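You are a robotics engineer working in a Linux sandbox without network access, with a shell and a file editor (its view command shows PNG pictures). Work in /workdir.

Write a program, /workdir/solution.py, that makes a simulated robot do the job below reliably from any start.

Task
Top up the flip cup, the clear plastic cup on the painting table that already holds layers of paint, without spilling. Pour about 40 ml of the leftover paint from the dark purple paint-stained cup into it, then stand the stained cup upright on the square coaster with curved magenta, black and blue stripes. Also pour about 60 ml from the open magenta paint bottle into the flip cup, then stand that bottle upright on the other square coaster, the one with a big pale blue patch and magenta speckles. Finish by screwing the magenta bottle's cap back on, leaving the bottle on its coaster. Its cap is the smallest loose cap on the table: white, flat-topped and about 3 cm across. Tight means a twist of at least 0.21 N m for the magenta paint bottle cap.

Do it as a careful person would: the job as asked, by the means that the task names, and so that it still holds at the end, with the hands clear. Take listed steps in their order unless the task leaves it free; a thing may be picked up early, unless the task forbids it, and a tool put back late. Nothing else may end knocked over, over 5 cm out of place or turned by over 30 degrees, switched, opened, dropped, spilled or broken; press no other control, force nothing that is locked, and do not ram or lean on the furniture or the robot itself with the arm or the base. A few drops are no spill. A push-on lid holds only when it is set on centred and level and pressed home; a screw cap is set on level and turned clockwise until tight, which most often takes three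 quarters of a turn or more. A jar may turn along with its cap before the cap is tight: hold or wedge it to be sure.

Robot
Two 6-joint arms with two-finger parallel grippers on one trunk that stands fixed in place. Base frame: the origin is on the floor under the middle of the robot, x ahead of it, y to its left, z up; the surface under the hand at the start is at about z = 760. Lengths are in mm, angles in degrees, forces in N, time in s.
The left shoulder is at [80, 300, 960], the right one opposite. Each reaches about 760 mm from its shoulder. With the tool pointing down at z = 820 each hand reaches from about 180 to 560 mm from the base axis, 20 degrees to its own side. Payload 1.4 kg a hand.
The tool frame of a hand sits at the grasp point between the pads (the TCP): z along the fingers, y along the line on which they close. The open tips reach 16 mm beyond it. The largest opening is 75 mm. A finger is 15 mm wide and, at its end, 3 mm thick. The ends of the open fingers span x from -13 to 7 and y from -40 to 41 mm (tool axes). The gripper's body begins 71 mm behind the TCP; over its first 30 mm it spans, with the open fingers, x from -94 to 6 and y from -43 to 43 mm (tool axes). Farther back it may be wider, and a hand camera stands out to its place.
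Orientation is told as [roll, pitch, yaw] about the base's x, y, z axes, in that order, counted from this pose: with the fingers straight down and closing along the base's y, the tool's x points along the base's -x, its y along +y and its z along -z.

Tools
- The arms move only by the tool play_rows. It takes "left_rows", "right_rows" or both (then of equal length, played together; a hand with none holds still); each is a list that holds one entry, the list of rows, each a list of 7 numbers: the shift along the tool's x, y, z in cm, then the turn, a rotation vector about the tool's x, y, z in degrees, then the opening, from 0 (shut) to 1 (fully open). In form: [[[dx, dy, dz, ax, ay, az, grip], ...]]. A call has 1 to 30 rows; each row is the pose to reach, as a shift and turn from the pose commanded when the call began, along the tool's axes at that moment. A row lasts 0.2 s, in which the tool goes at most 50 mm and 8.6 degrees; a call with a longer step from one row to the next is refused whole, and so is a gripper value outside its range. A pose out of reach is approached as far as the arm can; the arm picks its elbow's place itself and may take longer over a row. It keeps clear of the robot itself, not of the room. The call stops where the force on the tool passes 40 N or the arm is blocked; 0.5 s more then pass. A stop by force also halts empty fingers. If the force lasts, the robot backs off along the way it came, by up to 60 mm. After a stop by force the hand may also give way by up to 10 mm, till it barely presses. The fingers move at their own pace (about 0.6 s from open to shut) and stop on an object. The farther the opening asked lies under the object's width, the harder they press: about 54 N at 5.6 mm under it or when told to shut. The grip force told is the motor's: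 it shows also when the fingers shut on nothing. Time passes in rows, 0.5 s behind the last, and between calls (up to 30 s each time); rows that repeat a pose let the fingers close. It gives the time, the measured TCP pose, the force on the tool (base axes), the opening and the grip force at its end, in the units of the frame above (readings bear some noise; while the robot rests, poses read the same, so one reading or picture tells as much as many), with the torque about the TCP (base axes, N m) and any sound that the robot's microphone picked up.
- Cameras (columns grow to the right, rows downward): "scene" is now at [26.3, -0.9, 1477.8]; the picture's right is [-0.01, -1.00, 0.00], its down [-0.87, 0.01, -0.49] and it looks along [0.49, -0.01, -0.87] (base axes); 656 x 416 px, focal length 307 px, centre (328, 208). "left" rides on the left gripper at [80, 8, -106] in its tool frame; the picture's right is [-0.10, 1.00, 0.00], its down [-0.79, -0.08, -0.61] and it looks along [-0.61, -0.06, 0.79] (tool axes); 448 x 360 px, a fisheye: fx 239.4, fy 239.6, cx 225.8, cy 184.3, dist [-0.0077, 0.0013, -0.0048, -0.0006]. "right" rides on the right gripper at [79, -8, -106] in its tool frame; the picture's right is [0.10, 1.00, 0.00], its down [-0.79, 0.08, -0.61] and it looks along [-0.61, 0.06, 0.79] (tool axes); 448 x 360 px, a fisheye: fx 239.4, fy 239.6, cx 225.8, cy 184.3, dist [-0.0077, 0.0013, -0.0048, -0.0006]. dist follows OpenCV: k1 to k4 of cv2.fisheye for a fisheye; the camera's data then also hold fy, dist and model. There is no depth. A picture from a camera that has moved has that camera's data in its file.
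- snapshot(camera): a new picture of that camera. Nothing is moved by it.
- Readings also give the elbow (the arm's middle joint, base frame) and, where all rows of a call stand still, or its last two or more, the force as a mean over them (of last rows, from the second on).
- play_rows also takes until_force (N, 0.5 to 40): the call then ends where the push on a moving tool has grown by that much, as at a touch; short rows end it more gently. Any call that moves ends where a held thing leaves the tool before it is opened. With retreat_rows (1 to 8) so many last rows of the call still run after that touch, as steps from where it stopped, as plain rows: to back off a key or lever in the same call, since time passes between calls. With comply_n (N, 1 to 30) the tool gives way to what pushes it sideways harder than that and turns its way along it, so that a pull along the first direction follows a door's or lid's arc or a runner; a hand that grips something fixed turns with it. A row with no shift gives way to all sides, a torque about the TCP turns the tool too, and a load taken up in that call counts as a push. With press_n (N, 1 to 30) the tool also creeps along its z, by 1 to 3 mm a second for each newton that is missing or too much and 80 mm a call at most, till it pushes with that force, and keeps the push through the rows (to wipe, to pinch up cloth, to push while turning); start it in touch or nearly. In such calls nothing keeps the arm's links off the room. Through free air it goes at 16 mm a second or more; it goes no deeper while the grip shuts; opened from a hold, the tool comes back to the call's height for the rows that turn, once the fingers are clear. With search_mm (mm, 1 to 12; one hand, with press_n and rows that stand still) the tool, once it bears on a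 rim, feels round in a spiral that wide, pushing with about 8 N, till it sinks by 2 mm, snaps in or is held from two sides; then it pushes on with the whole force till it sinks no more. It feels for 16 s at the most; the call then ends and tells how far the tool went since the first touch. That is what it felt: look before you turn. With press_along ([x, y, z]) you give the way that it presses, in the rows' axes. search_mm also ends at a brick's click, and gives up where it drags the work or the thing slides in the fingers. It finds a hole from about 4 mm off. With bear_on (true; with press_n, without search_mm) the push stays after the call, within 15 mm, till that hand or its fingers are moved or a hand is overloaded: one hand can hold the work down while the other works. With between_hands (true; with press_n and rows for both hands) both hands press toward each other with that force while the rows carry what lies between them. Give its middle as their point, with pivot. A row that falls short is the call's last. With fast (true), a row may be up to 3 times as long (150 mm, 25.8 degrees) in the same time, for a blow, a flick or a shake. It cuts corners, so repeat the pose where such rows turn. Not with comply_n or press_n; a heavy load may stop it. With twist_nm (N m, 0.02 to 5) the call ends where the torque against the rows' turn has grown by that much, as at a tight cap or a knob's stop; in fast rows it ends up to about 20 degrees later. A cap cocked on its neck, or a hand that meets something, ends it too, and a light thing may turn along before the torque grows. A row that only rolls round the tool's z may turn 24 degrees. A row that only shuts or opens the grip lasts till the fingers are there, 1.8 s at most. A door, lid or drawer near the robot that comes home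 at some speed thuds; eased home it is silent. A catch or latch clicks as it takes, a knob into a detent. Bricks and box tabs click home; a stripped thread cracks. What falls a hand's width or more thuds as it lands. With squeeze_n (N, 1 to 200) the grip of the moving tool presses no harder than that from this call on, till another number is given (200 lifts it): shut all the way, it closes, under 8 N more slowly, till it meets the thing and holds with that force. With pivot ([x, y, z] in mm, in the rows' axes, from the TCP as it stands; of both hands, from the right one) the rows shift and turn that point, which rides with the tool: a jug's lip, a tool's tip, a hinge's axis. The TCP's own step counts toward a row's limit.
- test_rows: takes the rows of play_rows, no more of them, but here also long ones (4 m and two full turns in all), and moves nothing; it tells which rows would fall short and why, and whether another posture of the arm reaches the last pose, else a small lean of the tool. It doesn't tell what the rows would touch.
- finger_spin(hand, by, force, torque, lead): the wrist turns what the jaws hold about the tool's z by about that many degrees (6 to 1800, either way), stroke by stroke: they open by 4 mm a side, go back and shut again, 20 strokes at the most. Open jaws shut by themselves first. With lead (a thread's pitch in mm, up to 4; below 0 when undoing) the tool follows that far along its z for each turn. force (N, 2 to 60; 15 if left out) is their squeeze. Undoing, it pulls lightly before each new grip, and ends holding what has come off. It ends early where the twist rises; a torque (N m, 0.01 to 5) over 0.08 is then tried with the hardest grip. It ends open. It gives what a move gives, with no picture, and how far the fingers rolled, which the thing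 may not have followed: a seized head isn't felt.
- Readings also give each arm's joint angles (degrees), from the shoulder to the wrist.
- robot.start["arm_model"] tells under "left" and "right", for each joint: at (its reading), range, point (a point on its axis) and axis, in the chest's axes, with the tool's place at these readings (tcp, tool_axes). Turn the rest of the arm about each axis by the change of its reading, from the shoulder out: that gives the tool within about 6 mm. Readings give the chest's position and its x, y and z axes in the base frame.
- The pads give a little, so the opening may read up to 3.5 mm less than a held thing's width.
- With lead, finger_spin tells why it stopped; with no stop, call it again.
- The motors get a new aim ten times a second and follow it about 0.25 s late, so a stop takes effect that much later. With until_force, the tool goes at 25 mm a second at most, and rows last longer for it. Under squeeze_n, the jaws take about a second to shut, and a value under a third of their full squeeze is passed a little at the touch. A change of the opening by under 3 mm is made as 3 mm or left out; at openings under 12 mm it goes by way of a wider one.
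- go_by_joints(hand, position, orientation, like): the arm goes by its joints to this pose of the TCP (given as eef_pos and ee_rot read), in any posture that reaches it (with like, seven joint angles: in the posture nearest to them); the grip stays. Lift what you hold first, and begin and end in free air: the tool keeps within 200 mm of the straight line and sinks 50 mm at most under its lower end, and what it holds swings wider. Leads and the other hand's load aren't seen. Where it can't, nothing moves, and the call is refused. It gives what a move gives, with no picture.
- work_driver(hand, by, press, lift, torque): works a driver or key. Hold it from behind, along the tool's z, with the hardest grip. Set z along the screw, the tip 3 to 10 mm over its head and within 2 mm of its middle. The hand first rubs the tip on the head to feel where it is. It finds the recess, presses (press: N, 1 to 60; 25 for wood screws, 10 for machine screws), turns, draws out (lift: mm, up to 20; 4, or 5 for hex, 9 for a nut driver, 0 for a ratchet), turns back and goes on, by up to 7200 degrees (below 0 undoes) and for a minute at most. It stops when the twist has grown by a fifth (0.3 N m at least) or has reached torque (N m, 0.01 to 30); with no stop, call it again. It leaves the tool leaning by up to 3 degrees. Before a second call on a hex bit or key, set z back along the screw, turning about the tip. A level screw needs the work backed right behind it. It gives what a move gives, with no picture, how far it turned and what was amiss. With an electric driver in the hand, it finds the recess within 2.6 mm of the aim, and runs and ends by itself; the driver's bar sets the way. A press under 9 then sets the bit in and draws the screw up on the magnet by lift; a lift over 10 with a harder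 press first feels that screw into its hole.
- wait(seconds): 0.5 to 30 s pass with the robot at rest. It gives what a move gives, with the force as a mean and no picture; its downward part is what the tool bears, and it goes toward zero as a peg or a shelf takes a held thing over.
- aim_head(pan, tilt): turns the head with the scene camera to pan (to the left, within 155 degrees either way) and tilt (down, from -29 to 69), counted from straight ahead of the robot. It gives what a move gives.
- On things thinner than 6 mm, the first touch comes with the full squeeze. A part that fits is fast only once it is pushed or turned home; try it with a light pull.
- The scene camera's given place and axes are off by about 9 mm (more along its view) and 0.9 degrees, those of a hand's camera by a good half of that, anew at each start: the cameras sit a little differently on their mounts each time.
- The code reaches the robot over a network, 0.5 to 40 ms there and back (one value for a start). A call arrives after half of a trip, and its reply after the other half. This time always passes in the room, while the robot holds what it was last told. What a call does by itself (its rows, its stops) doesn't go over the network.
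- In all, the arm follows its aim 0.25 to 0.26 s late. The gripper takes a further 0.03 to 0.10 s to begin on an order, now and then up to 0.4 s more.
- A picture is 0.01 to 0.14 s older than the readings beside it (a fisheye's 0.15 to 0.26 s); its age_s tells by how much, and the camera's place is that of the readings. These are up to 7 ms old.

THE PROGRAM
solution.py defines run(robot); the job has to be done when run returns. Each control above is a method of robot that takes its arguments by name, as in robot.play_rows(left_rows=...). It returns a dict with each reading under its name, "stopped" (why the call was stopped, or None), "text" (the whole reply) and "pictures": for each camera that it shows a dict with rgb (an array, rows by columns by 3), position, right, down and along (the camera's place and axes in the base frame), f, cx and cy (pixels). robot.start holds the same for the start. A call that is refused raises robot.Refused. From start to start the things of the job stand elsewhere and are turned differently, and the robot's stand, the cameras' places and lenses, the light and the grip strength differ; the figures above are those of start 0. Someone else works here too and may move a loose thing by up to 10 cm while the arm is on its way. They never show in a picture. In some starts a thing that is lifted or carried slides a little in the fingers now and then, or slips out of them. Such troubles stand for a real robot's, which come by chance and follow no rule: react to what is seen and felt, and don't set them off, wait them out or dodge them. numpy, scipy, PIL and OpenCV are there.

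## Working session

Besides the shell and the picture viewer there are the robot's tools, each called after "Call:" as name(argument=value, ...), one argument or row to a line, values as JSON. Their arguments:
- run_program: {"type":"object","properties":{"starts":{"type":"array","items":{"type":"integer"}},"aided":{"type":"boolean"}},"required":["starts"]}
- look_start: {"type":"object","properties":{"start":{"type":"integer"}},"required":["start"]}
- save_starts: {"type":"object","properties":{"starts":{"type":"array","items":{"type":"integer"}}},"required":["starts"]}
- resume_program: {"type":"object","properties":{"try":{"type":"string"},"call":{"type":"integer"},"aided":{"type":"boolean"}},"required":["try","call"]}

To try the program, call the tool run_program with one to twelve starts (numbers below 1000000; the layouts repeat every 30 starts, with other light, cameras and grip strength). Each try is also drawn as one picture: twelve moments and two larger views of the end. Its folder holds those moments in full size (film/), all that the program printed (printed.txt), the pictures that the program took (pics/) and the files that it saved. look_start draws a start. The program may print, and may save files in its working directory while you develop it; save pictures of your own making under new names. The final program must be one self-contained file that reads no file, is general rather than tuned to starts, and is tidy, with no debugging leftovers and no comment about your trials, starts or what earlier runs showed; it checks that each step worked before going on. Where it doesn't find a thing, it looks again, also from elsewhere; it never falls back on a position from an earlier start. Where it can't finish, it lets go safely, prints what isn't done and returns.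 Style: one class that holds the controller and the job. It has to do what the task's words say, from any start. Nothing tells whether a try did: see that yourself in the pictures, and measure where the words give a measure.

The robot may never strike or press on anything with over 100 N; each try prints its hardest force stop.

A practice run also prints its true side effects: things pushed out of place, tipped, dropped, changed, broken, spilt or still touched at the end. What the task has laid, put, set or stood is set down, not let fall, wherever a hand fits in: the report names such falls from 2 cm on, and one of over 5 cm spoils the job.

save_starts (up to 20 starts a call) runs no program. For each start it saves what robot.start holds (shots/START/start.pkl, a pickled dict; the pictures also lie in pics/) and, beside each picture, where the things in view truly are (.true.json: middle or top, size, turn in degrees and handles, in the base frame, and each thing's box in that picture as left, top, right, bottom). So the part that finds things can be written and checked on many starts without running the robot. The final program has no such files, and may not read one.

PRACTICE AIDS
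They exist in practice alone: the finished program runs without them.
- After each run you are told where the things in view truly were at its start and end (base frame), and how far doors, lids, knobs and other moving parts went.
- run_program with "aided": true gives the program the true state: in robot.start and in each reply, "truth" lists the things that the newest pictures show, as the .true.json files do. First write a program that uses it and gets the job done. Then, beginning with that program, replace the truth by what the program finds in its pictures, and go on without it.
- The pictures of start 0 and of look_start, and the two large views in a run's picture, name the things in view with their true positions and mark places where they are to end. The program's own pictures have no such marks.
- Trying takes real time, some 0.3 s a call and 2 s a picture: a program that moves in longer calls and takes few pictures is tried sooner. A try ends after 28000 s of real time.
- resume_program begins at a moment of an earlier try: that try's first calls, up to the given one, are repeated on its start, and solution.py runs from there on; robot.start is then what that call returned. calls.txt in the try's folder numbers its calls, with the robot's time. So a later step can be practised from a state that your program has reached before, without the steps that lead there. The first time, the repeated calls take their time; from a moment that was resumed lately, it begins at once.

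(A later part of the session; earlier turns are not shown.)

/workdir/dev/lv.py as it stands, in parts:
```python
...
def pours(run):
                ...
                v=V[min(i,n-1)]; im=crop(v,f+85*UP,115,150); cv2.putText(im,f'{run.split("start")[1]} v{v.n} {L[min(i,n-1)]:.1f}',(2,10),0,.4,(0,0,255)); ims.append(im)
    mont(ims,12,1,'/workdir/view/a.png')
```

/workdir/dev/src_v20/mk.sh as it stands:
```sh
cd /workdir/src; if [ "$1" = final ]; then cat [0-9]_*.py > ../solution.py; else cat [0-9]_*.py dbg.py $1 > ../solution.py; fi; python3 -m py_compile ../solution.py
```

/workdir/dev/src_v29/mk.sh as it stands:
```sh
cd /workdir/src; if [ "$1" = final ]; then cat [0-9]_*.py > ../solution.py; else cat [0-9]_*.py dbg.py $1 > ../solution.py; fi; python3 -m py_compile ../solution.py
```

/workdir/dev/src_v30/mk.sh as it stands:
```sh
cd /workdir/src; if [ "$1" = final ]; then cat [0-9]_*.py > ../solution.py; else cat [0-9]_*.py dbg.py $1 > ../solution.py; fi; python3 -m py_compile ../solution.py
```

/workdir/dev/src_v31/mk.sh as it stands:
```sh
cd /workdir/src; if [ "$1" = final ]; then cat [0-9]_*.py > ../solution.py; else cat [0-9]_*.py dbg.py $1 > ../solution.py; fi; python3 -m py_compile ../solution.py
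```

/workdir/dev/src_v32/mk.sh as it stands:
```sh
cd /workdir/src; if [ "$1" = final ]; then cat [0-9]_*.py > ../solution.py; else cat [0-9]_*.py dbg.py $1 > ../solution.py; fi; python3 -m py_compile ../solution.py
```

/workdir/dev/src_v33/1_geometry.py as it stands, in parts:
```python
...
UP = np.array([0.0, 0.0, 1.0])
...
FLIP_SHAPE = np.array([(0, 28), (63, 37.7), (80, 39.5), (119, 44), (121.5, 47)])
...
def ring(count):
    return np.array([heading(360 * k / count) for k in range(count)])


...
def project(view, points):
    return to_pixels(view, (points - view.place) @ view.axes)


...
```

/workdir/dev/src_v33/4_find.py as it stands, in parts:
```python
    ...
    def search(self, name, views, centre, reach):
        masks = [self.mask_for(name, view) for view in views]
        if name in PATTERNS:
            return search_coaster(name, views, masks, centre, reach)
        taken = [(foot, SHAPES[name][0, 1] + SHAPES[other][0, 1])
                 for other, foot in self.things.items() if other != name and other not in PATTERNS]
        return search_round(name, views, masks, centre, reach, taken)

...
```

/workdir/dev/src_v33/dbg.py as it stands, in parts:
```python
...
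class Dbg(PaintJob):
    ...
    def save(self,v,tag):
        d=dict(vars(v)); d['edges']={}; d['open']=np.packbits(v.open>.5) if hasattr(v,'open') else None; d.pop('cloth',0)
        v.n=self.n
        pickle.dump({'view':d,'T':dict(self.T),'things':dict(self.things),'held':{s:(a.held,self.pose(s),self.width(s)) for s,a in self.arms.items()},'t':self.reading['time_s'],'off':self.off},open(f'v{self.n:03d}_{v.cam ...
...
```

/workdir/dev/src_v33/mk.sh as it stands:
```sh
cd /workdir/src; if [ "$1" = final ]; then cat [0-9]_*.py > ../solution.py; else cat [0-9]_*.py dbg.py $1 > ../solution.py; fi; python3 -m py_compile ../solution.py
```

```bash
cd /workdir/runs; for r in 021_start6 022_start6 023_start6 024_start2 025_start2 026_start0 027_start0; do echo "######## $r"; ls $r | tr '\n' ' '; wc -l $r/solution.py; tail -22 $r/solution.py | cut -c1-200; head -c 900 $r/printed.txt; done | head -260
```

```text
######## 021_start6
calls.txt film film.png pics printed.txt solution.py 21 021_start6/solution.py
import pickle, time, numpy as np
from scipy.spatial.transform import Rotation
RUN,FIRST,LAST,SIDE,SHIFT='020_start6',66,115,'left',[48,57,10]
def run(robot):
    R=[]; f=open(f'/workdir/runs/{RUN}/record.pkl','rb')
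    try:
        while 1: R.append(pickle.load(f))
    except EOFError: pass
    A=Rotation.from_euler('xyz',robot.start[SIDE+'_ee_rot'],degrees=True).as_matrix()@np.diag([-1.,1,-1])
    d=A.T@np.array(SHIFT)/10
    r=robot.play_rows(**{SIDE+'_rows':[[[*(d*k/8),0,0,0,0] for k in range(1,9)]]})
    t0=r['time_s']-R[FIRST-1][3]['time_s']
    for n,tool,a,rep in R[FIRST:LAST]:
        if tool=='snapshot': continue
        dur=rep['time_s']-R[n-2][3]['time_s']
        r=getattr(robot,tool)(**a)
        lag=rep['time_s']+t0-r['time_s']
        if lag>0: time.sleep(lag)
        e=Rotation.from_euler('xyz',r[SIDE+'_ee_rot'],degrees=True)*Rotation.from_euler('xyz',rep[SIDE+'_ee_rot'],degrees=True).inv()
        h=np.array(SHIFT[:2])/np.hypot(*SHIFT[:2])
        print(n,round(lag,2),round(float(e.as_rotvec(degrees=True)@[h[1],-h[0],0]),2),end=' | ')
Traceback (most recent call last):
  File "solution.py", line 12, in run
    t0=r['time_s']-R[FIRST-1][3]['time_s']
                   ~~~~~~~~~~~~~^^^^^^^^^^
KeyError: 'time_s'
######## 022_start6
calls.txt film film.png pics printed.txt solution.py 20 022_start6/solution.py
import pickle, time, numpy as np
from scipy.spatial.transform import Rotation
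RUN,FIRST,LAST,SIDE,SHIFT='020_start6',66,115,'left',[48,57,10]
def run(robot):
    R=[]; f=open(f'/workdir/runs/{RUN}/record.pkl','rb')
    try:
        while 1: R.append(pickle.load(f))
    except EOFError: pass
    A=Rotation.from_euler('xyz',robot.start[SIDE+'_ee_rot'],degrees=True).as_matrix()@np.diag([-1.,1,-1])
    d=A.T@np.array(SHIFT)/10
    r=robot.play_rows(**{SIDE+'_rows':[[[*(d*k/8),0,0,0,0] for k in range(1,9)]]})
    t0=r['time_s']-R[FIRST-2][3]['time_s']
    for n,tool,a,rep in R[FIRST:LAST]:
        if tool=='snapshot': continue
        r=getattr(robot,tool)(**a)
        lag=rep['time_s']+t0-r['time_s']
        if lag>0: time.sleep(lag)
        e=Rotation.from_euler('xyz',r[SIDE+'_ee_rot'],degrees=True)*Rotation.from_euler('xyz',rep[SIDE+'_ee_rot'],degrees=True).inv()
        h=np.array(SHIFT[:2])/np.hypot(*SHIFT[:2])
        print(n,round(lag,2),round(float(e.as_rotvec(degrees=True)@[h[1],-h[0],0]),2),end=' | ')
67 0.0 -0.03 | 69 0.2 -0.17 | 71 0.0 -0.42 | 73 0.1 -0.44 | 75 0.0 -0.27 | 77 0.1 -0.5 | 79 0.0 -0.3 | 81 0.1 -0.03 | 83 0.1 -0.14 | 85 0.1 -0.16 | 87 0.1 -0.49 | 89 -0.0 -0.49 | 91 0.1 -0.49 | 93 0.0 -0.49 | 95 0.1 -0.41 | 97 0.1 -0.41 | 99 0.0 -0.27 | 101 0.2 -0.14 | 103 0.0 -0.14 | 105 0.1 -0.13 | 107 0.0 -0.33 | 109 0.1 0.44 | 110 0.0 0.58 | 112 0.0 0.58 | 114 0.2 0.58 | ######## 023_start6
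calls.txt film film.png pics printed.txt solution.py 20 023_start6/solution.py
import pickle, time, numpy as np
from scipy.spatial.transform import Rotation
RUN,FIRST,LAST,SIDE,SHIFT='020_start6',168,231,'right',[-6.5,-75,10]
def run(robot):
    R=[]; f=open(f'/workdir/runs/{RUN}/record.pkl','rb')
    try:
        while 1: R.append(pickle.load(f))
    except EOFError: pass
    A=Rotation.from_euler('xyz',robot.start[SIDE+'_ee_rot'],degrees=True).as_matrix()@np.diag([-1.,1,-1])
    d=A.T@np.array(SHIFT)/10
    r=robot.play_rows(**{SIDE+'_rows':[[[*(d*k/8),0,0,0,0] for k in range(1,9)]]})
    t0=r['time_s']-R[FIRST-2][3]['time_s']
    for n,tool,a,rep in R[FIRST:LAST]:
        if tool=='snapshot': continue
        r=getattr(robot,tool)(**a)
        lag=rep['time_s']+t0-r['time_s']
        if lag>0: time.sleep(lag)
        e=Rotation.from_euler('xyz',r[SIDE+'_ee_rot'],degrees=True)*Rotation.from_euler('xyz',rep[SIDE+'_ee_rot'],degrees=True).inv()
        h=np.array(SHIFT[:2])/np.hypot(*SHIFT[:2])
        print(n,round(lag,2),round(float(e.as_rotvec(degrees=True)@[h[1],-h[0],0]),2),end=' | ')
169 0.0 0.01 | 171 0.1 0.1 | 173 0.0 0.36 | 175 0.2 0.37 | 177 0.0 -0.21 | 179 0.1 -0.21 | 181 0.0 -0.1 | 183 0.3 -0.31 | 185 0.0 -0.07 | 187 0.1 -0.03 | 189 0.0 0.07 | 191 0.1 -0.23 | 193 0.0 -0.13 | 195 0.2 -0.13 | 197 -0.0 0.01 | 199 0.1 -0.14 | 201 0.0 0.3 | 203 0.1 -0.21 | 205 0.0 0.05 | 207 0.1 0.05 | 209 0.1 0.05 | 211 -0.0 0.05 | 213 0.1 0.05 | 215 0.1 0.05 | 217 0.0 0.05 | 219 0.1 0.05 | 221 -0.0 -0.05 | 223 0.1 0.01 | 225 0.1 -0.07 | 227 0.1 0.01 | 229 0.0 -0.34 | 230 0.0 -0.34 | ######## 024_start2
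calls.txt film film.png pics printed.txt solution.py 21 024_start2/solution.py
import pickle, time, numpy as np
from scipy.spatial.transform import Rotation
T={119.4: ('020_start0', 67, 114, 'left', [53, 53, 10]), 238.0: ('020_start0', 169, 238, 'right', [-7, -75, 10]), 113.5: ('020_start2', 62, 107, 'left', [48, 57, 10]), 230.2: ('020_start2', 162, 239, 
def run(robot):
    RUN,FIRST,LAST,SIDE,SHIFT=T[min(T,key=lambda t:abs(t-robot.start['time_s']))]; print(RUN,FIRST)
    R=[]; f=open(f'/workdir/runs/{RUN}/record.pkl','rb')
    try:
        while 1: R.append(pickle.load(f))
    except EOFError: pass
    A=Rotation.from_euler('xyz',robot.start[SIDE+'_ee_rot'],degrees=True).as_matrix()@np.diag([-1.,1,-1])
    d=A.T@np.array(SHIFT)/10
    r=robot.play_rows(**{SIDE+'_rows':[[[*(d*k/8),0,0,0,0] for k in range(1,9)]]})
    t0=r['time_s']-R[FIRST-2][3]['time_s']
    for n,tool,a,rep in R[FIRST:LAST]:
        if tool=='snapshot': continue
        r=getattr(robot,tool)(**a)
        lag=rep['time_s']+t0-r['time_s']
        if lag>0: time.sleep(lag)
        e=Rotation.from_euler('xyz',r[SIDE+'_ee_rot'],degrees=True)*Rotation.from_euler('xyz',rep[SIDE+'_ee_rot'],degrees=True).inv()
        h=np.array(SHIFT[:2])/np.hypot(*SHIFT[:2])
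        n>LAST-26 and print(round(float(e.as_rotvec(degrees=True)@[h[1],-h[0],0]),1),end=' ')
020_start2 62
-0.6 -0.6 -0.6 -0.6 -0.6 -0.6 0.2 0.1 -0.3 0.0 0.0 0.0 0.0 ######## 025_start2
calls.txt film film.png pics printed.txt solution.py 21 025_start2/solution.py
import pickle, time, numpy as np
from scipy.spatial.transform import Rotation
T={119.4: ('020_start0', 67, 114, 'left', [53, 53, 10]), 238.0: ('020_start0', 169, 238, 'right', [-7, -75, 10]), 113.5: ('020_start2', 62, 107, 'left', [48, 57, 10]), 230.2: ('020_start2', 162, 239, 
def run(robot):
    RUN,FIRST,LAST,SIDE,SHIFT=T[min(T,key=lambda t:abs(t-robot.start['time_s']))]; print(RUN,FIRST)
    R=[]; f=open(f'/workdir/runs/{RUN}/record.pkl','rb')
    try:
        while 1: R.append(pickle.load(f))
    except EOFError: pass
    A=Rotation.from_euler('xyz',robot.start[SIDE+'_ee_rot'],degrees=True).as_matrix()@np.diag([-1.,1,-1])
    d=A.T@np.array(SHIFT)/10
    r=robot.play_rows(**{SIDE+'_rows':[[[*(d*k/8),0,0,0,0] for k in range(1,9)]]})
    t0=r['time_s']-R[FIRST-2][3]['time_s']
    for n,tool,a,rep in R[FIRST:LAST]:
        if tool=='snapshot': continue
        r=getattr(robot,tool)(**a)
        lag=rep['time_s']+t0-r['time_s']
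        if lag>0: time.sleep(lag)
        e=Rotation.from_euler('xyz',r[SIDE+'_ee_rot'],degrees=True)*Rotation.from_euler('xyz',rep[SIDE+'_ee_rot'],degrees=True).inv()
        h=np.array(SHIFT[:2])/np.hypot(*SHIFT[:2])
        n>LAST-26 and print(round(float(e.as_rotvec(degrees=True)@[h[1],-h[0],0]),1),end=' ')
020_start2 162
0.5 0.5 0.5 0.5 0.3 0.1 0.6 0.4 0.4 -0.4 -0.3 -0.3 -0.3 ######## 026_start0
calls.txt film film.png pics printed.txt solution.py 21 026_start0/solution.py
import pickle, time, numpy as np
from scipy.spatial.transform import Rotation
T={119.4: ('020_start0', 67, 114, 'left', [53, 53, 10]), 238.0: ('020_start0', 169, 238, 'right', [-7, -75, 10]), 113.5: ('020_start2', 62, 107, 'left', [48, 57, 10]), 230.2: ('020_start2', 162, 239, 
def run(robot):
    RUN,FIRST,LAST,SIDE,SHIFT=T[min(T,key=lambda t:abs(t-robot.start['time_s']))]; print(RUN,FIRST)
    R=[]; f=open(f'/workdir/runs/{RUN}/record.pkl','rb')
    try:
        while 1: R.append(pickle.load(f))
    except EOFError: pass
    A=Rotation.from_euler('xyz',robot.start[SIDE+'_ee_rot'],degrees=True).as_matrix()@np.diag([-1.,1,-1])
    d=A.T@np.array(SHIFT)/10
    r=robot.play_rows(**{SIDE+'_rows':[[[*(d*k/8),0,0,0,0] for k in range(1,9)]]})
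    t0=r['time_s']-R[FIRST-2][3]['time_s']
    for n,tool,a,rep in R[FIRST:LAST]:
        if tool=='snapshot': continue
        r=getattr(robot,tool)(**a)
        lag=rep['time_s']+t0-r['time_s']
        if lag>0: time.sleep(lag)
        e=Rotation.from_euler('xyz',r[SIDE+'_ee_rot'],degrees=True)*Rotation.from_euler('xyz',rep[SIDE+'_ee_rot'],degrees=True).inv()
        h=np.array(SHIFT[:2])/np.hypot(*SHIFT[:2])
        n>LAST-26 and print(round(float(e.as_rotvec(degrees=True)@[h[1],-h[0],0]),1),end=' ')
020_start0 67
-0.6 -0.6 -0.6 -0.5 -0.5 -0.5 -0.4 -0.0 -0.4 -0.2 -0.3 -0.3 -0.3 ######## 027_start0
calls.txt film film.png pics printed.txt solution.py 21 027_start0/solution.py
import pickle, time, numpy as np
from scipy.spatial.transform import Rotation
T={119.4: ('020_start0', 67, 114, 'left', [53, 53, 10]), 238.0: ('020_start0', 169, 238, 'right', [-7, -75, 10]), 113.5: ('020_start2', 62, 107, 'left', [48, 57, 10]), 230.2: ('020_start2', 162, 239, 
def run(robot):
    RUN,FIRST,LAST,SIDE,SHIFT=T[min(T,key=lambda t:abs(t-robot.start['time_s']))]; print(RUN,FIRST)
    R=[]; f=open(f'/workdir/runs/{RUN}/record.pkl','rb')
    try:
        while 1: R.append(pickle.load(f))
    except EOFError: pass
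    A=Rotation.from_euler('xyz',robot.start[SIDE+'_ee_rot'],degrees=True).as_matrix()@np.diag([-1.,1,-1])
    d=A.T@np.array(SHIFT)/10
    r=robot.play_rows(**{SIDE+'_rows':[[[*(d*k/8),0,0,0,0] for k in range(1,9)]]})
    t0=r['time_s']-R[FIRST-2][3]['time_s']
    for n,tool,a,rep in R[FIRST:LAST]:
        if tool=='snapshot': continue
        r=getattr(robot,tool)(**a)
        lag=rep['time_s']+t0-r['time_s']
        if lag>0: time.sleep(lag)
        e=Rotation.from_euler('xyz',r[SIDE+'_ee_rot'],degrees=True)*Rotation.from_euler('xyz',rep[SIDE+'_ee_rot'],degrees=True).inv()
        h=np.array(SHIFT[:2])/np.hypot(*SHIFT[:2])
        n>LAST-26 and print(round(float(e.as_rotvec(degrees=True)@[h[1],-h[0],0]),1),end=' ')
020_start0 169
0.4 0.4 0.4 0.5 0.5 0.1 0.1 -0.1 -0.1 -0.6 -0.6 -0.6 -0.6 
```

```bash
cd /workdir; for s in 49 32 46 44; do echo $s; grep -n "== pour right\|== dose right\|PRINT Poured\|CHANGED\|>> play" runs/036_start$s/log.txt | cut -c1-150; done
cat > dev/replay_bottle.py <<'E'
import pickle, re, time, numpy as np
from scipy.spatial.transform import Rotation as Ro
D=np.diag([-1.,1,-1])
def load(run):
    R=[]; f=open(f'/workdir/runs/{run}/record.pkl','rb')
    try:
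        while 1: R.append(pickle.load(f))
    except EOFError: return R
def pose(r): return np.array(r['right_eef_pos'],float),Ro.from_euler('xyz',r['right_ee_rot'],degrees=True).as_matrix()@D
def step(aim,a):
    R=np.array(a['right_rows'][0])[-1]; return aim[0]+aim[1]@R[:3]*10,aim[1]@Ro.from_rotvec(R[3:6],degrees=True).as_matrix()
def go(robot,aim,goal,grip,n=12):
    d=aim[1].T@(goal[0]-aim[0])/10; w=Ro.from_matrix(aim[1].T@goal[1]).as_rotvec(degrees=True)
    return robot.play_rows(right_rows=[[[*(d*k/n),*(w*k/n),grip] for k in range(1,n+1)]])
def run(robot):
    runs=['036_start49','036_start32','036_start46','036_start44']
    key=lambda r:np.r_[r['right_eef_pos'],r['right_ee_rot']]
    name=min(runs,key=lambda n:np.abs(key(load(n)[0][3])-key(robot.start)).sum()); R=load(name)
    log=open(f'/workdir/runs/{name}/log.txt').read()
    first=int(re.search(r'\[(\d+) \d+\] == pour right',log)[1]); dose=int(re.search(r'\[(\d+) \d+\] == dose right',log)[1])
    m=re.search(r'\[(\d+) \d+\] PRINT (Poured about \d+ ml from the bottle)',log); last=int(m[1]); print(name,m[2])
    aim=mine=pose(robot.start); t0=None; errs=[]
    for n,tool,a,rep in R[:last-1]:
        mv=tool=='play_rows' and 'right_rows' in a
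        if n==first+1: go(robot,mine,aim,1.0,6)
        if n==dose+1:
            Z=Ro.from_euler('z',-10,degrees=True).as_matrix(); S=np.array([60,-300,0.])
            r=go(robot,aim,(S+Z@(aim[0]-S),Z@aim[1]),0.0); t0=r['time_s']-[x[3]['time_s'] for x in R[:dose] if 'time_s' in x[3]][-1]
        if mv and (n<=6 or n>first) or tool=='wait' and n>dose:
            r=getattr(robot,tool)(**a)
            if r['stopped']: print(n,r['stopped'])
            if mv and n<=6: mine=step(mine,a)
            if t0 is not None:
                errs.append((round(r['time_s']-t0-rep['time_s'],1),round(float(np.degrees(np.arcsin(pose(r)[1][2,1])-np.arcsin(pose(rep)[1][2,1]))),2),
                  round(float((Ro.from_matrix(Z.T@pose(r)[1]@pose(rep)[1].T).as_rotvec(degrees=True)@pose(rep)[1][:,2])),2)))
        if t0 is not None and 'time_s' in rep and n<len(R):
            now=r['time_s']-t0 if (mv or tool=='wait') else now
            lag=rep['time_s']-now
            if lag>0: time.sleep(lag); now+=lag
        if mv: aim=step(aim,a)
    print([(e[0],e[2]) for e in errs[-14:]])
E
python3 - <<'E'
import sys; sys.path.insert(0,'/workdir/dev')
from replay_bottle import *
for n in ['036_start49','036_start32','036_start46','036_start44']:
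    R=load(n); print(R[0][3]['right_eef_pos'],R[0][3]['right_ee_rot'],[(x[0],x[1],[k for k in x[2]]) for x in R[:8]], [x[0] for x in R if x[3].get('stopped')], sum('time_s' not in x[3] for x in R))
E
```

```text
49
90:[152 150] PRINT Poured about 41 ml from the cup.
101:[165 169]   own 65 [1.8 5. ] [6.7 3.2 7.7] CHANGED False err [ 2.2  0.3 -1.8] tilt 2.2 3 w 63.4
115:[186 193] == pour right bottle
141:[224 238] == dose right 15.384615384615385
202:[314 275] PRINT Poured about 57 ml from the bottle.
207:[319 281]   own 142 [-5. -3.] [6.  4.2 5.8] CHANGED False err [ 2.4 -5.   0.5] tilt 53.9 54 w 55.4
219:[335 301]   own 148 [-3.5 -4. ] [5.  3.9 5.8] CHANGED False err [ 0.8  3.8 -3. ] tilt 2.8 1 w 55.4
276:[470 483] >> play_rows ['stopped in row 8 (right hand): the torque grew by the amount asked; the commanded pose is now the measured one']
32
88:[140 145] PRINT Poured about 41 ml from the cup.
113:[173 188] == pour right bottle
143:[221 240]   own 81 [-4.5 -2.5] [5.6 4.3 6.4] CHANGED False err [ 3.4 -2.2  2.3] tilt 52.3 53 w 55.6
147:[226 245] == dose right 15.384615384615385
210:[319 282] PRINT Poured about 56 ml from the bottle.
278:[444 459] >> play_rows ['stopped in row 6 (right hand): the torque grew by the amount asked; the commanded pose is now the measured one']
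46
43:[85 123]   own 18 [2.2 6.5] [5.9 0.7 6.6] CHANGED False err [ 0.3 -3.4 -2.4] tilt 61.0 61 w 62.4
46:[89 127]   own 20 [2.  3.2] [4.8 1.8 6.6] CHANGED False err [-0.2 -0.9 -2.4] tilt 62.2 62 w 61.9
88:[151 154] PRINT Poured about 42 ml from the cup.
104:[176 184] >> play_rows ['stopped in row 2 (left hand): the force on the tool passed its limit at 42 N (the readings are from after the stop); the 
114:[194 210] == pour right bottle
140:[234 258] == dose right 15.384615384615385
209:[336 300] PRINT Poured about 58 ml from the bottle.
278:[480 493] >> play_rows ['stopped in row 13 (right hand): the torque grew by the amount asked; the commanded pose is now the measured one']
44
88:[141 149] PRINT Poured about 43 ml from the cup.
116:[180 206] == pour right bottle
142:[216 250] == dose right 15.384615384615385
209:[315 292] PRINT Poured about 59 ml from the bottle.
286:[451 486] >> play_rows ['stopped in row 7 (right hand): the torque grew by the amount asked; the commanded pose is now the measured one']
311:[479 517] >> play_rows ['stopped in row 3 (right hand): the torque grew by the amount asked; the commanded pose is now the measured one']
[397.2, -299.5, 884.3] [-0.3, 0.0, 0.5] [(1, 'play_rows', ['left_rows']), (2, 'test_rows', ['left_rows']), (3, 'play_rows', ['left_rows']), (4, 'play_rows', ['right_rows']), (5, 'test_rows', ['right_rows']), (6, 'play_rows', ['right_rows']), (7, 'aim_head', ['pan', 'tilt']), (8, 'wait', ['seconds'])] [470] 205
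[306.3, -299.9, 884.1] [-0.4, -0.2, 0.5] [(1, 'play_rows', ['left_rows']), (2, 'test_rows', ['left_rows']), (3, 'play_rows', ['left_rows']), (4, 'play_rows', ['right_rows']), (5, 'test_rows', ['right_rows']), (6, 'play_rows', ['right_rows']), (7, 'aim_head', ['pan', 'tilt']), (8, 'wait', ['seconds'])] [444] 206
[400.0, -299.8, 889.2] [-0.4, -0.4, 0.6] [(1, 'play_rows', ['left_rows']), (2, 'test_rows', ['left_rows']), (3, 'play_rows', ['left_rows']), (4, 'play_rows', ['right_rows']), (5, 'test_rows', ['right_rows']), (6, 'play_rows', ['right_rows']), (7, 'aim_head', ['pan', 'tilt']), (8, 'wait', ['seconds'])] [176, 480] 209
[398.3, -300.9, 884.6] [0.4, -0.3, 0.0] [(1, 'play_rows', ['left_rows']), (2, 'test_rows', ['left_rows']), (3, 'play_rows', ['left_rows']), (4, 'play_rows', ['right_rows']), (5, 'test_rows', ['right_rows']), (6, 'play_rows', ['right_rows']), (7, 'aim_head', ['pan', 'tilt']), (8, 'wait', ['seconds'])] [451, 479] 212
```

```bash
cd /workdir; python3 - <<'E'
p='dev/replay_bottle.py'; s=open(p).read()
a=s.index("        if mv and (n<=6"); b=s.index("        if mv: aim=step")
s=s[:a]+'''        if mv and (n<=6 or n>first) or tool=='wait' and n>dose:
            if t0 is not None:
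                lag=rep['time_s']-(0.2*len(a['right_rows'][0]) if mv else a['seconds'])-0.55-(r['time_s']-t0)
                if lag>0: time.sleep(lag)
            r=getattr(robot,tool)(**a)
            if r['stopped']: print(n,r['stopped'])
            if mv and n<=6: mine=step(mine,a)
            if t0 is not None:
                errs.append((round(r['time_s']-t0-rep['time_s'],1),0,
                  round(float((Ro.from_matrix(Z.T@pose(r)[1]@pose(rep)[1].T).as_rotvec(degrees=True)@pose(rep)[1][:,2])),2)))
'''+s[b:]
open(p,'w').write(s)
E
cp dev/replay_bottle.py solution.py; python3 -m py_compile solution.py
```

```text
(no output)
```

Call:
run_program(
  starts=[49,32,46,44],
  aided=true,
)

```text
start 49: the program ran to its end; ended at 68 s after 47 calls; force stops 0; side effects: magenta bottle tipped; spilled 64 ml or g; magenta bottle is still touched; something was spilt; picture: runs/043_start49/film.png
truly, at the start (base frame, mm): paint stained cup middle [457.0, 268.0, 822.0], turned 2.0 degrees; flip cup middle [538.0, -13.0, 822.0], turned -161.0 degrees; magenta and black coaster middle [334.0, 128.0, 763.0], turned -74.0 degrees; magenta paint bottle middle [543.0, -177.0, 845.0], turned -173.0 degrees; pale blue and magenta coaster middle [361.0, -36.0, 763.0], turned 149.0 degrees; magenta paint bottle cap middle [370.0, -160.0, 768.0], turned -90.0 degrees; purple coated stir stick middle [650.0, -400.0, 761.0], turned -4.0 degrees; clean stir stick middle [646.0, -430.0, 761.0], turned -1.0 degrees; clean stir stick middle [642.0, -460.0, 761.0], turned 2.0 degrees; plastic riser middle [668.0, 426.0, 791.0], turned -90.0 degrees; orange stained stir stick middle [618.0, 6.0, 761.0], turned -85.0 degrees; plastic riser middle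 [689.0, -6.0, 791.0], turned -90.0 degrees
truly, at the end (base frame, mm): paint stained cup middle [457.0, 268.0, 822.0], turned 2.0 degrees; flip cup middle [538.0, -13.0, 822.0], turned -161.0 degrees; magenta and black coaster middle [334.0, 128.0, 763.0], turned -74.0 degrees; magenta paint bottle middle [558.0, -181.0, 921.0], turned 172.0 degrees; pale blue and magenta coaster middle [361.0, -36.0, 763.0], turned 149.0 degrees; plastic riser middle [689.0, -6.0, 791.0], turned -90.0 degrees; orange stained stir stick middle [618.0, 6.0, 761.0], turned -85.0 degrees; magenta paint bottle cap middle [370.0, -160.0, 768.0], turned -90.0 degrees; purple paint bottle cap middle [833.0, -154.0, 1000.0], turned -90.0 degrees; purple paint bottle middle [833.0, -154.0, 872.0], turned -90.0 degrees; purple coated stir stick middle [650.0, -400.0, 761.0], turned -4.0 degrees; clean stir stick middle [646.0, -430.0, 761.0], turned -1.0 degrees; clean stir stick middle [642.0, -460.0, 761.0], turned 2.0 degrees; toothpick middle [627.0, 205.0, 761.0], turned -66.0 degrees; grey paint bottle cap middle [900.0, -280.0, 978.0], turned -90.0 degrees; grey paint bottle middle [900.0, -280.0, 861.0], turned -90.0 degrees
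036_start49 Poured about 57 ml from the bottle
[(0.0, 0.34), (0.0, 0.47), (-0.1, 0.47), (0.0, 0.47), (0.0, 0.47), (-0.1, -0.07), (0.0, 0.06), (0.0, -0.15), (-0.1, -0.36), (0.0, -0.36), (0.0, -0.32), (-0.1, -0.43), (0.0, -0.09), (0.0, 0.09)]

start 32: the program ran to its end; ended at 73 s after 54 calls; force stops 0; side effects: magenta bottle tipped; spilled 62 ml or g; magenta bottle is still touched; something was spilt; picture: runs/043_start32/film.png
truly, at the start (base frame, mm): paint stained cup middle [469.0, 148.0, 822.0], turned 106.0 degrees; flip cup middle [529.0, -70.0, 822.0], turned 17.0 degrees; magenta and black coaster middle [315.0, 115.0, 763.0], turned 86.0 degrees; magenta paint bottle middle [440.0, -270.0, 845.0], turned 177.0 degrees; pale blue and magenta coaster middle [369.0, -34.0, 763.0], turned -51.0 degrees; magenta paint bottle cap middle [370.0, -210.0, 768.0], turned -90.0 degrees; plastic riser middle [668.0, 376.0, 791.0], turned -90.0 degrees; purple coated stir stick middle [650.0, -450.0, 761.0], turned -4.0 degrees; clean stir stick middle [646.0, -480.0, 761.0], turned -1.0 degrees; clean stir stick middle [642.0, -510.0, 761.0], turned 2.0 degrees; orange stained stir stick middle [618.0, -44.0, 761.0], turned -85.0 degrees
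truly, at the end (base frame, mm): paint stained cup middle [469.0, 148.0, 822.0], turned 106.0 degrees; flip cup middle [529.0, -70.0, 822.0], turned 17.0 degrees; magenta and black coaster middle [315.0, 115.0, 763.0], turned 86.0 degrees; magenta paint bottle middle [542.0, -230.0, 920.0], turned 151.0 degrees; pale blue and magenta coaster middle [369.0, -34.0, 763.0], turned -51.0 degrees; magenta paint bottle cap middle [370.0, -210.0, 768.0], turned -90.0 degrees; orange stained stir stick middle [618.0, -44.0, 761.0], turned -85.0 degrees; plastic riser middle [689.0, -56.0, 791.0], turned -90.0 degrees; purple paint bottle cap middle [833.0, -204.0, 1000.0], turned -90.0 degrees; purple paint bottle middle [833.0, -204.0, 872.0], turned -90.0 degrees; toothpick middle [627.0, 155.0, 761.0], turned -66.0 degrees; plastic riser middle [668.0, 376.0, 791.0], turned -90.0 degrees; purple coated stir stick middle [650.0, -450.0, 761.0], turned -4.0 degrees; clean stir stick middle [646.0, -480.0, 761.0], turned -1.0 degrees; clean stir stick middle [642.0, -510.0, 761.0], turned 2.0 degrees; grey paint bottle cap middle [900.0, -330.0, 978.0], turned -90.0 degrees
036_start32 Poured about 56 ml from the bottle
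[(0.0, -0.0), (0.0, -0.14), (0.0, -0.22), (0.0, -0.12), (-0.1, -0.12), (0.0, -0.12), (0.0, -0.12), (-0.1, 0.07), (0.0, 0.29), (0.2, 0.04), (0.0, 0.65), (0.0, 0.25), (0.0, -0.06), (0.0, -0.31)]

start 46: the program ran to its end; ended at 77 s after 53 calls; force stops 0; side effects: magenta bottle tipped; spilled 61 ml or g; magenta bottle is still touched; something was spilt; picture: runs/043_start46/film.png
truly, at the start (base frame, mm): paint stained cup middle [459.0, 246.0, 822.0], turned 150.0 degrees; flip cup middle [546.0, 118.0, 822.0], turned 84.0 degrees; magenta and black coaster middle [315.0, 233.0, 763.0], turned 115.0 degrees; magenta paint bottle middle [525.0, -139.0, 845.0], turned -63.0 degrees; pale blue and magenta coaster middle [352.0, 37.0, 763.0], turned -144.0 degrees; magenta paint bottle cap middle [370.0, -110.0, 768.0], turned -90.0 degrees; purple coated stir stick middle [650.0, -350.0, 761.0], turned -4.0 degrees; clean stir stick middle [646.0, -380.0, 761.0], turned -1.0 degrees; clean stir stick middle [642.0, -410.0, 761.0], turned 2.0 degrees; plastic riser middle [668.0, 476.0, 791.0], turned -90.0 degrees; orange stained stir stick middle [618.0, 56.0, 761.0], turned -85.0 degrees; plastic riser middle [689.0, 44.0, 791.0], turned -90.0 degrees
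truly, at the end (base frame, mm): paint stained cup middle [459.0, 246.0, 822.0], turned 150.0 degrees; flip cup middle [546.0, 118.0, 822.0], turned 84.0 degrees; magenta and black coaster middle [315.0, 233.0, 763.0], turned 115.0 degrees; magenta paint bottle middle [595.0, -55.0, 919.0], turned -54.0 degrees; pale blue and magenta coaster middle [352.0, 37.0, 763.0], turned -144.0 degrees; plastic riser middle [689.0, 44.0, 791.0], turned -90.0 degrees; orange stained stir stick middle [618.0, 56.0, 761.0], turned -85.0 degrees; purple paint bottle middle [833.0, -104.0, 872.0], turned -90.0 degrees; purple paint bottle cap middle [833.0, -104.0, 1000.0], turned -90.0 degrees; magenta paint bottle cap middle [370.0, -110.0, 768.0], turned -90.0 degrees; plastic riser middle [668.0, 476.0, 791.0], turned -90.0 degrees; purple coated stir stick middle [650.0, -350.0, 761.0], turned -4.0 degrees; grey paint bottle cap middle [900.0, -230.0, 978.0], turned -90.0 degrees; grey paint bottle middle [900.0, -230.0, 861.0], turned -90.0 degrees; white paint bottle cap middle [925.0, -89.0, 778.0], turned -135.0 degrees; clean stir stick middle [646.0, -380.0, 761.0], turned -1.0 degrees
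036_start46 Poured about 58 ml from the bottle
[(-0.1, -0.12), (0.0, -0.12), (0.0, -0.22), (0.0, -0.32), (0.0, -0.15), (-0.1, -0.15), (0.0, -0.06), (0.0, -0.22), (0.0, -0.15), (-0.1, -0.15), (0.0, 0.1), (0.0, 0.67), (0.0, -0.02), (0.0, -0.02)]

start 44: the program ran to its end; ended at 72 s after 48 calls; force stops 0; side effects: magenta bottle tipped; spilled 77 ml or g; magenta bottle is still touched; something was spilt; picture: runs/043_start44/film.png
truly, at the start (base frame, mm): paint stained cup middle [492.0, 154.0, 822.0], turned -105.0 degrees; flip cup middle [522.0, -23.0, 822.0], turned 110.0 degrees; magenta and black coaster middle [338.0, 24.0, 763.0], turned 5.0 degrees; magenta paint bottle middle [568.0, -212.0, 845.0], turned -37.0 degrees; pale blue and magenta coaster middle [392.0, -115.0, 763.0], turned 86.0 degrees; magenta paint bottle cap middle [420.0, -210.0, 768.0], turned -90.0 degrees; plastic riser middle [718.0, 376.0, 791.0], turned -90.0 degrees; purple coated stir stick middle [700.0, -450.0, 761.0], turned -4.0 degrees; clean stir stick middle [696.0, -480.0, 761.0], turned -1.0 degrees; clean stir stick middle [692.0, -510.0, 761.0], turned 2.0 degrees; orange stained stir stick middle [668.0, -44.0, 761.0], turned -85.0 degrees; plastic riser middle [739.0, -56.0, 791.0], turned -90.0 degrees
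truly, at the end (base frame, mm): paint stained cup middle [492.0, 154.0, 822.0], turned -105.0 degrees; flip cup middle [522.0, -23.0, 822.0], turned 110.0 degrees; magenta and black coaster middle [338.0, 24.0, 763.0], turned 5.0 degrees; magenta paint bottle middle [542.0, -185.0, 920.0], turned -45.0 degrees; pale blue and magenta coaster middle [392.0, -115.0, 763.0], turned 86.0 degrees; magenta paint bottle cap middle [420.0, -210.0, 768.0], turned -90.0 degrees; orange stained stir stick middle [668.0, -44.0, 761.0], turned -85.0 degrees; plastic riser middle [739.0, -56.0, 791.0], turned -90.0 degrees; plastic riser middle [718.0, 376.0, 791.0], turned -90.0 degrees; purple paint bottle cap middle [883.0, -204.0, 1000.0], turned -90.0 degrees; purple paint bottle middle [883.0, -204.0, 872.0], turned -90.0 degrees; purple coated stir stick middle [700.0, -450.0, 761.0], turned -4.0 degrees; clean stir stick middle [696.0, -480.0, 761.0], turned -1.0 degrees; clean stir stick middle [692.0, -510.0, 761.0], turned 2.0 degrees; grey paint bottle cap middle [950.0, -330.0, 978.0], turned -90.0 degrees; grey paint bottle middle [950.0, -330.0, 861.0], turned -90.0 degrees
036_start44 Poured about 59 ml from the bottle
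[(0.0, -0.27), (-0.1, -0.27), (0.0, -0.27), (0.0, -0.27), (0.0, -0.27), (0.0, -0.27), (-0.1, 0.06), (0.0, -0.08), (0.0, 0.21), (0.0, 0.21), (0.0, 0.37), (-0.1, 0.06), (0.0, 0.25), (0.1, 0.34)]
```

```bash
cd /workdir; sh src/mk.sh final; cmp solution.py dev/final_v2.py && echo restored
```

```text
restored
```

```bash
cd /workdir; for s in 44 32 46; do echo "## $s"; sed -n '/== dose right/,/PRINT Poured/p' runs/036_start$s/log.txt | grep -v "own" | tail -22 | cut -c1-100; done; sed -n '/== pour right/,/== dose right/p' runs/036_start44/log.txt | cut -c1-200; sed -n '/== dose right/,/PRINT Poured/p' runs/036_start44/log.txt | grep own | awk 'NR%4==0' | cut -c1-160
```

```text
## 44
[257 264]   pour 110 [68.1  4.   0.  -0.6] 81.2 81
[260 265]   pour 112 [68.2  4.2  0.  -0.6] 82.8 83
[263 266]   pour 114 [68.2  4.2  0.  -0.6] 85.4 86
[266 267]   pour 116 [68.1  4.4  0.  -0.6] 86.9 87
[269 268]   pour 118 [68.1  4.4  0.  -0.6] 88.8 89
[272 270]   pour 120 [68.2  4.3  0.  -0.6] 91.4 92
[275 270]   pour 122 [68.3  4.2  0.   0.8] 92.9 93
[278 272]   pour 124 [68.3  3.8  0.   2.4] 95.0 95
[281 273]   pour 126 [68.4  4.2  0.   5.6] 95.0 95
[284 274]   pour 128 [68.3  4.1  0.   7.6] 95.0 95
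[287 275]   pour 130 [68.2  4.3  0.   8.8] 95.0 95
[290 276]   pour 132 [68.2  4.3  0.   9.8] 95.0 95
[293 278]   pour 134 [68.2  4.4  0.  10.6] 95.0 95
[296 278]   pour 136 [68.3  4.1  0.  10.6] 95.6 96
[299 279]   pour 138 [68.1  4.1  0.  11.8] 96.1 96
[302 280]   pour 140 [68.4  4.4  0.  12.6] 96.9 97
[305 282]   pour 142 [68.3  4.4  0.  13.4] 96.9 97
[308 282]   pour 144 [68.4  4.3  0.  13.2] 97.3 98
[311 283]   pour 146 [68.4  4.3  0.  14.4] 98.0 98
[311 283]   -> dose 97.99999999999997 4s
[314 290]   pour 147 [68.2  4.   0.  15.2] 55.1 55
[315 292] PRINT Poured about 59 ml from the bottle.
## 32
[261 256]   pour 107 [70.2  3.4  0.   0. ] 77.2 77
[264 257]   pour 109 [70.1  3.4  0.   0. ] 78.8 79
[267 258]   pour 111 [70.2  3.5  0.   0.2] 81.3 82
[270 259]   pour 113 [70.2  3.4  0.   0.2] 82.7 83
[273 260]   pour 115 [70.3  3.2  0.   0.2] 84.7 85
[276 261]   pour 117 [70.2  3.4  0.   0.2] 87.4 88
[279 262]   pour 119 [70.2  3.3  0.   0.2] 89.0 89
[282 263]   pour 121 [70.3  3.3  0.   1.2] 91.4 92
[285 264]   pour 123 [70.3  3.3  0.   2.6] 91.7 92
[288 265]   pour 125 [70.3  3.3  0.   3.6] 91.7 92
[291 266]   pour 127 [70.5  2.9  0.   6.8] 91.7 92
[294 268]   pour 129 [78.5  3.6  0.   8.8] 91.7 92
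[297 269]   pour 131 [79.4  3.8  0.   9.6] 91.7 92
[300 270]   pour 133 [78.6  4.9  0.  10.4] 91.7 92
[303 271]   pour 135 [80.3  4.5  0.  10.8] 92.0 92
[306 272]   pour 137 [80.7  3.8  0.  11.6] 92.8 93
[309 273]   pour 139 [79.4  5.8  0.  11.4] 93.5 94
[312 274]   pour 141 [81.6  3.2  0.  13. ] 94.2 95
[315 274]   pour 143 [83.3  4.1  0.  13.8] 94.4 95
[315 274]   -> dose 94.59999999999997 4s
[318 281]   pour 144 [84.4  4.   0.  14.4] 54.8 55
[319 282] PRINT Poured about 56 ml from the bottle.
## 46
[278 272]   pour 110 [65.8  4.6  0.   0. ] 82.8 84
[281 274]   pour 112 [65.9  4.6  0.   0.2] 84.9 86
[284 275]   pour 114 [65.7  4.6  0.   0. ] 87.5 88
[287 276]   pour 116 [65.4  4.8  0.   0.4] 88.9 90
[290 277]   pour 118 [66.1  5.1  0.   2. ] 90.9 92
[293 278]   pour 120 [67.7  4.8  0.   3.6] 91.0 92
[296 279]   pour 122 [70.   4.   0.   5.2] 91.0 92
[299 280]   pour 124 [70.5  4.1  0.   6. ] 91.0 92
[302 282]   pour 126 [71.2  5.2  0.   7.2] 91.0 92
[305 283]   pour 128 [71.9  4.7  0.   7.4] 91.6 93
[308 284]   pour 130 [73.1  4.1  0.   7.4] 92.1 93
[311 284]   pour 132 [72.8  4.9  0.   9. ] 92.8 94
[314 286]   pour 134 [74.   4.9  0.   9.8] 92.8 94
[317 287]   pour 136 [75.6  4.6  0.  10. ] 92.9 94
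[320 288]   pour 138 [75.1  5.1  0.  10.6] 93.5 94
[323 289]   pour 140 [76.2  4.4  0.  11.8] 94.1 95
[326 290]   pour 142 [77.4  4.2  0.  12.4] 94.1 95
[329 291]   pour 144 [77.2  4.6  0.  12.8] 94.7 96
[332 292]   pour 146 [78.5  5.   0.  14. ] 95.6 97
[332 292]   -> dose 95.19999999999996 4s
[335 298]   pour 147 [80.7  4.1  0.  14.6] 54.8 56
[336 300] PRINT Poured about 58 ml from the bottle.
[180 206] == pour right bottle
[180 206] == take right bottle
[183 208] >> test_rows ['every row is in reach']
[183 208] pursue right [ 430.  -284.7  945.8] [ 3. 11. 99. 46. 89. -8.] 8
[186 211] search bottle [73] 15 [2.6 0.8] 0.79
[186 211] pursue right [ 471.9 -228.8  884.1] [ 10.  22. 100.  33.  89.  -6.] 6
[189 215] search bottle [74] 15 [3.6 0.5] 0.86
[190 215] >> test_rows ['every row is in reach']
[190 215] == reach_for right bottle 27
[191 215] >> test_rows ['every row is in reach']
[191 215] pursue right [ 486.3 -252.9  868. ] [ -3.  24. 149. -70.  62.  -9.] 33
[195 221] search bottle [75] 12 [-0.8 -0.8] 0.8
[198 228]   -> reach_for True 0s
[199 228]   mark 76 [-2.7  1.1  1.8] [ 0.5 -1.3 -0.3] 0.62 err [ 3.2  2.3 -0. ] tilt 0.0 0 w 56.9
[204 232]   own 78 [ 0.  -0.5] [6.4 6.3 6.2] err [2.6 1.7 0.3] tilt 0.6 1 w 56.9
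[204 232] == plan_pour right
[204 232]   -> plan_pour (15, 90) 0s
[205 232] >> test_rows ['every row is in reach']
[205 232] pursue left [531.  110.1 925.5] [ 5. 49. 65. 60. 47. 99.] 38
[208 240] search flip cup [79] 15 [-0.9 -1.6] 0.43
[209 240] >> test_rows ['every row is in reach']
[209 240] pursue right [517.5 -88.1 973.6] [ 41.  21. 111. -18. 131. -43.] 23
[211 245]   own 80 [-1.2 -1.2] [6.2 6.  6.2] err [ 2.5 -2.3  1.6] tilt 52.7 53 w 56.9
[213 246] search flip cup [81] 15 [-1.7 -1.8] 0.38
[215 248] search flip cup [81, 82] 15 [-1.2 -1.6] 0.35
[215 248] search flip cup [81, 82] 135 [-1.2 -1.6] 0.35
[216 250] == dose right 15.384615384615385
[226 254]   own 89 [ 0.  -0.5] [6.5 6.3 6.2] err [ 2.3 -3.1  0.7] tilt 61.1 61 w 56.9
[238 258]   own 97 [ 0.2 -0.5] [6.5 6.4 6.2] err [ 2.2 -4.   0.3] tilt 68.5 69 w 56.9
[250 262]   own 105 [ 0. -1.] [6.3 6.1 6.2] err [ 2.7 -3.4  1.4] tilt 76.8 77 w 56.9
[262 266]   own 113 [ 0. -1.] [6.3 6.  6.2] err [ 2.1 -3.1  1. ] tilt 85.4 86 w 56.9
[274 270]   own 121 [-0.5 -2. ] [6.2 6.  6.2] err [ 2.1 -3.2  1.6] tilt 92.9 93 w 56.9
[286 275]   own 129 [-0.5 -2. ] [5.9 5.6 6.2] err [ 2.6 -3.3  2. ] tilt 95.0 95 w 56.9
[298 279]   own 137 [-0.8 -2.2] [6.3 6.  6.2] err [ 1.8 -3.8  1.5] tilt 96.1 96 w 56.9
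[310 283]   own 145 [ 0.  -1.2] [6.4 6.2 6.2] err [ 2.  -3.8  1.4] tilt 98.0 98 w 56.8
```

```bash
cd /workdir/dev; cat > t85.py <<'E'
from lv import *
ims=[]
for run in ('036_start44','036_start49','036_start32'):
    f,v0,V=pours(run)[1]
    print(run,len(V),f,v0.place,np.linalg.norm(v0.place-f))
    for v in [V[0],V[-10],V[-1]]:
        c=project(v,f+85*UP); S=8; H=52
        M=np.float32([[S,0,H*S/2*1.0-S*c[0]+0],[0,S,H*S/2-S*c[1]]])
        im=cv2.warpAffine(v.rgb,M,(H*S,H*S),flags=cv2.INTER_CUBIC)
        for z,col in ((68.2,(0,255,0)),(83.4,(255,255,0)),(121.5,(255,0,0))):
            P=project(v,f+ring(24)*(np.interp(z,*FLIP_SHAPE.T)-.7)+z*UP)@M[:,:2].T+M[:,2]
            for p in P: cv2.circle(im,tuple(p.astype(int).tolist()),1,col,-1)
        cv2.putText(im,f'{run[4:]} v{v.n}',(2,14),0,.5,(0,0,255)); ims.append(im)
import PIL.Image as I
I.fromarray(np.vstack([np.hstack(ims[k:k+3]) for k in (0,3,6)])).save('/workdir/view/a.png')
E
sed -i 's/S=8; H=52/S=4; H=104/' t85.py; OMP_NUM_THREADS=1 python3 t85.py; sed -n '/^def follow_pattern/,$p' ../src/2_vision.py
```

```text
036_start44 33 [515.2 -25.4 760. ] [ 517.2  124.2 1056.5] 332.09823914703725
036_start49 30 [532.2 -16.1 760. ] [ 536.9  131.4 1056.6] 331.30641650227705
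036_start32 31 [521.4 -68.8 760. ] [ 523.8  107.2 1036.9] 328.10795570041404
def follow_pattern(gauge, view):
    """Update how far the marbling that floats on the paint has risen; tell whether it was seen."""
    green = view.rgb[..., 1].astype(np.float32)
    now = sample(blur(green, 0.6), gauge.surface + gauge.creep) / np.percentile(green, 70)
    if np.any(gauge.count):
        weights = gauge.direct * (gauge.count > 0) + 1e-9
        a, b = ((values - np.average(values, 1, weights)[:, None]) * np.sqrt(weights)
                for values in np.broadcast_arrays(now, gauge.pattern / (gauge.count + 1e-9)))
        match = (a * b).sum(1) / np.sqrt((a * a).sum(1) * (b * b).sum(1) + 1e-9)
    else:
        match = 1 - np.abs(SWELLS)
    best = np.argmax(match * (SWELLS > gauge.swell - 2.5) * (SWELLS < gauge.swell + 9))
    if match[best] > 0.5:
        new = gauge.direct[best] * (gauge.count < 4)
        gauge.pattern, gauge.count = gauge.pattern + now[best] * new, gauge.count + new
        gauge.swell = SWELLS[best]
    return match[best] > 0.5
```

View /workdir/view/a.png

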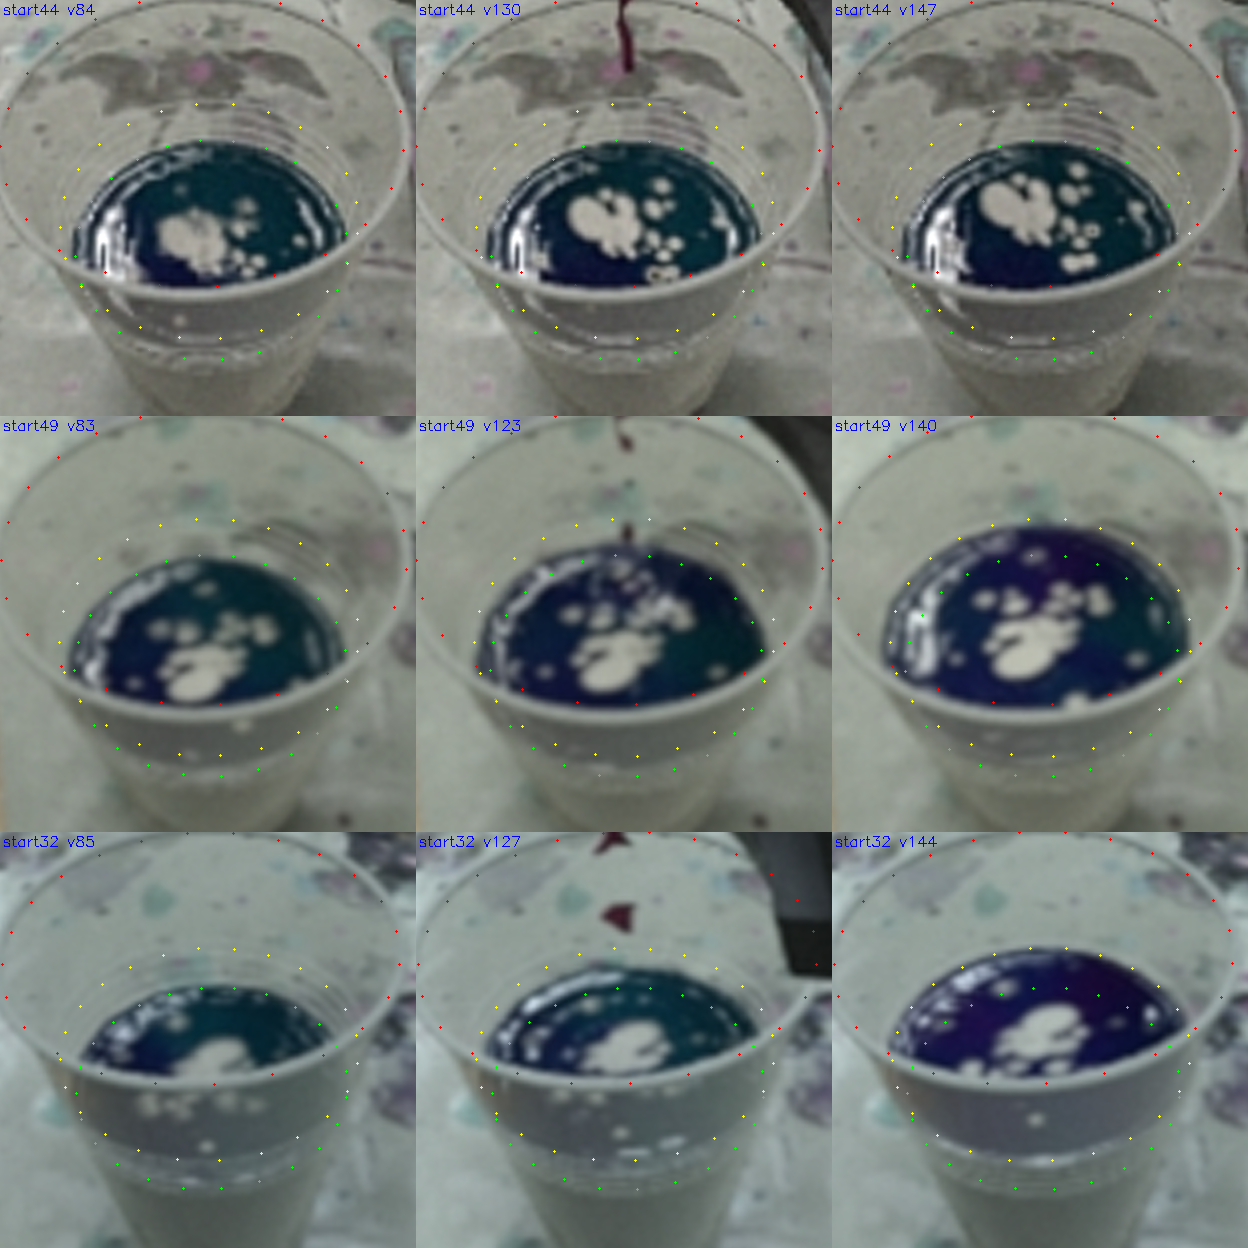

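```bash
cd /workdir; cmp solution.py dev/final_v2.py && echo same
```

```text
same
```

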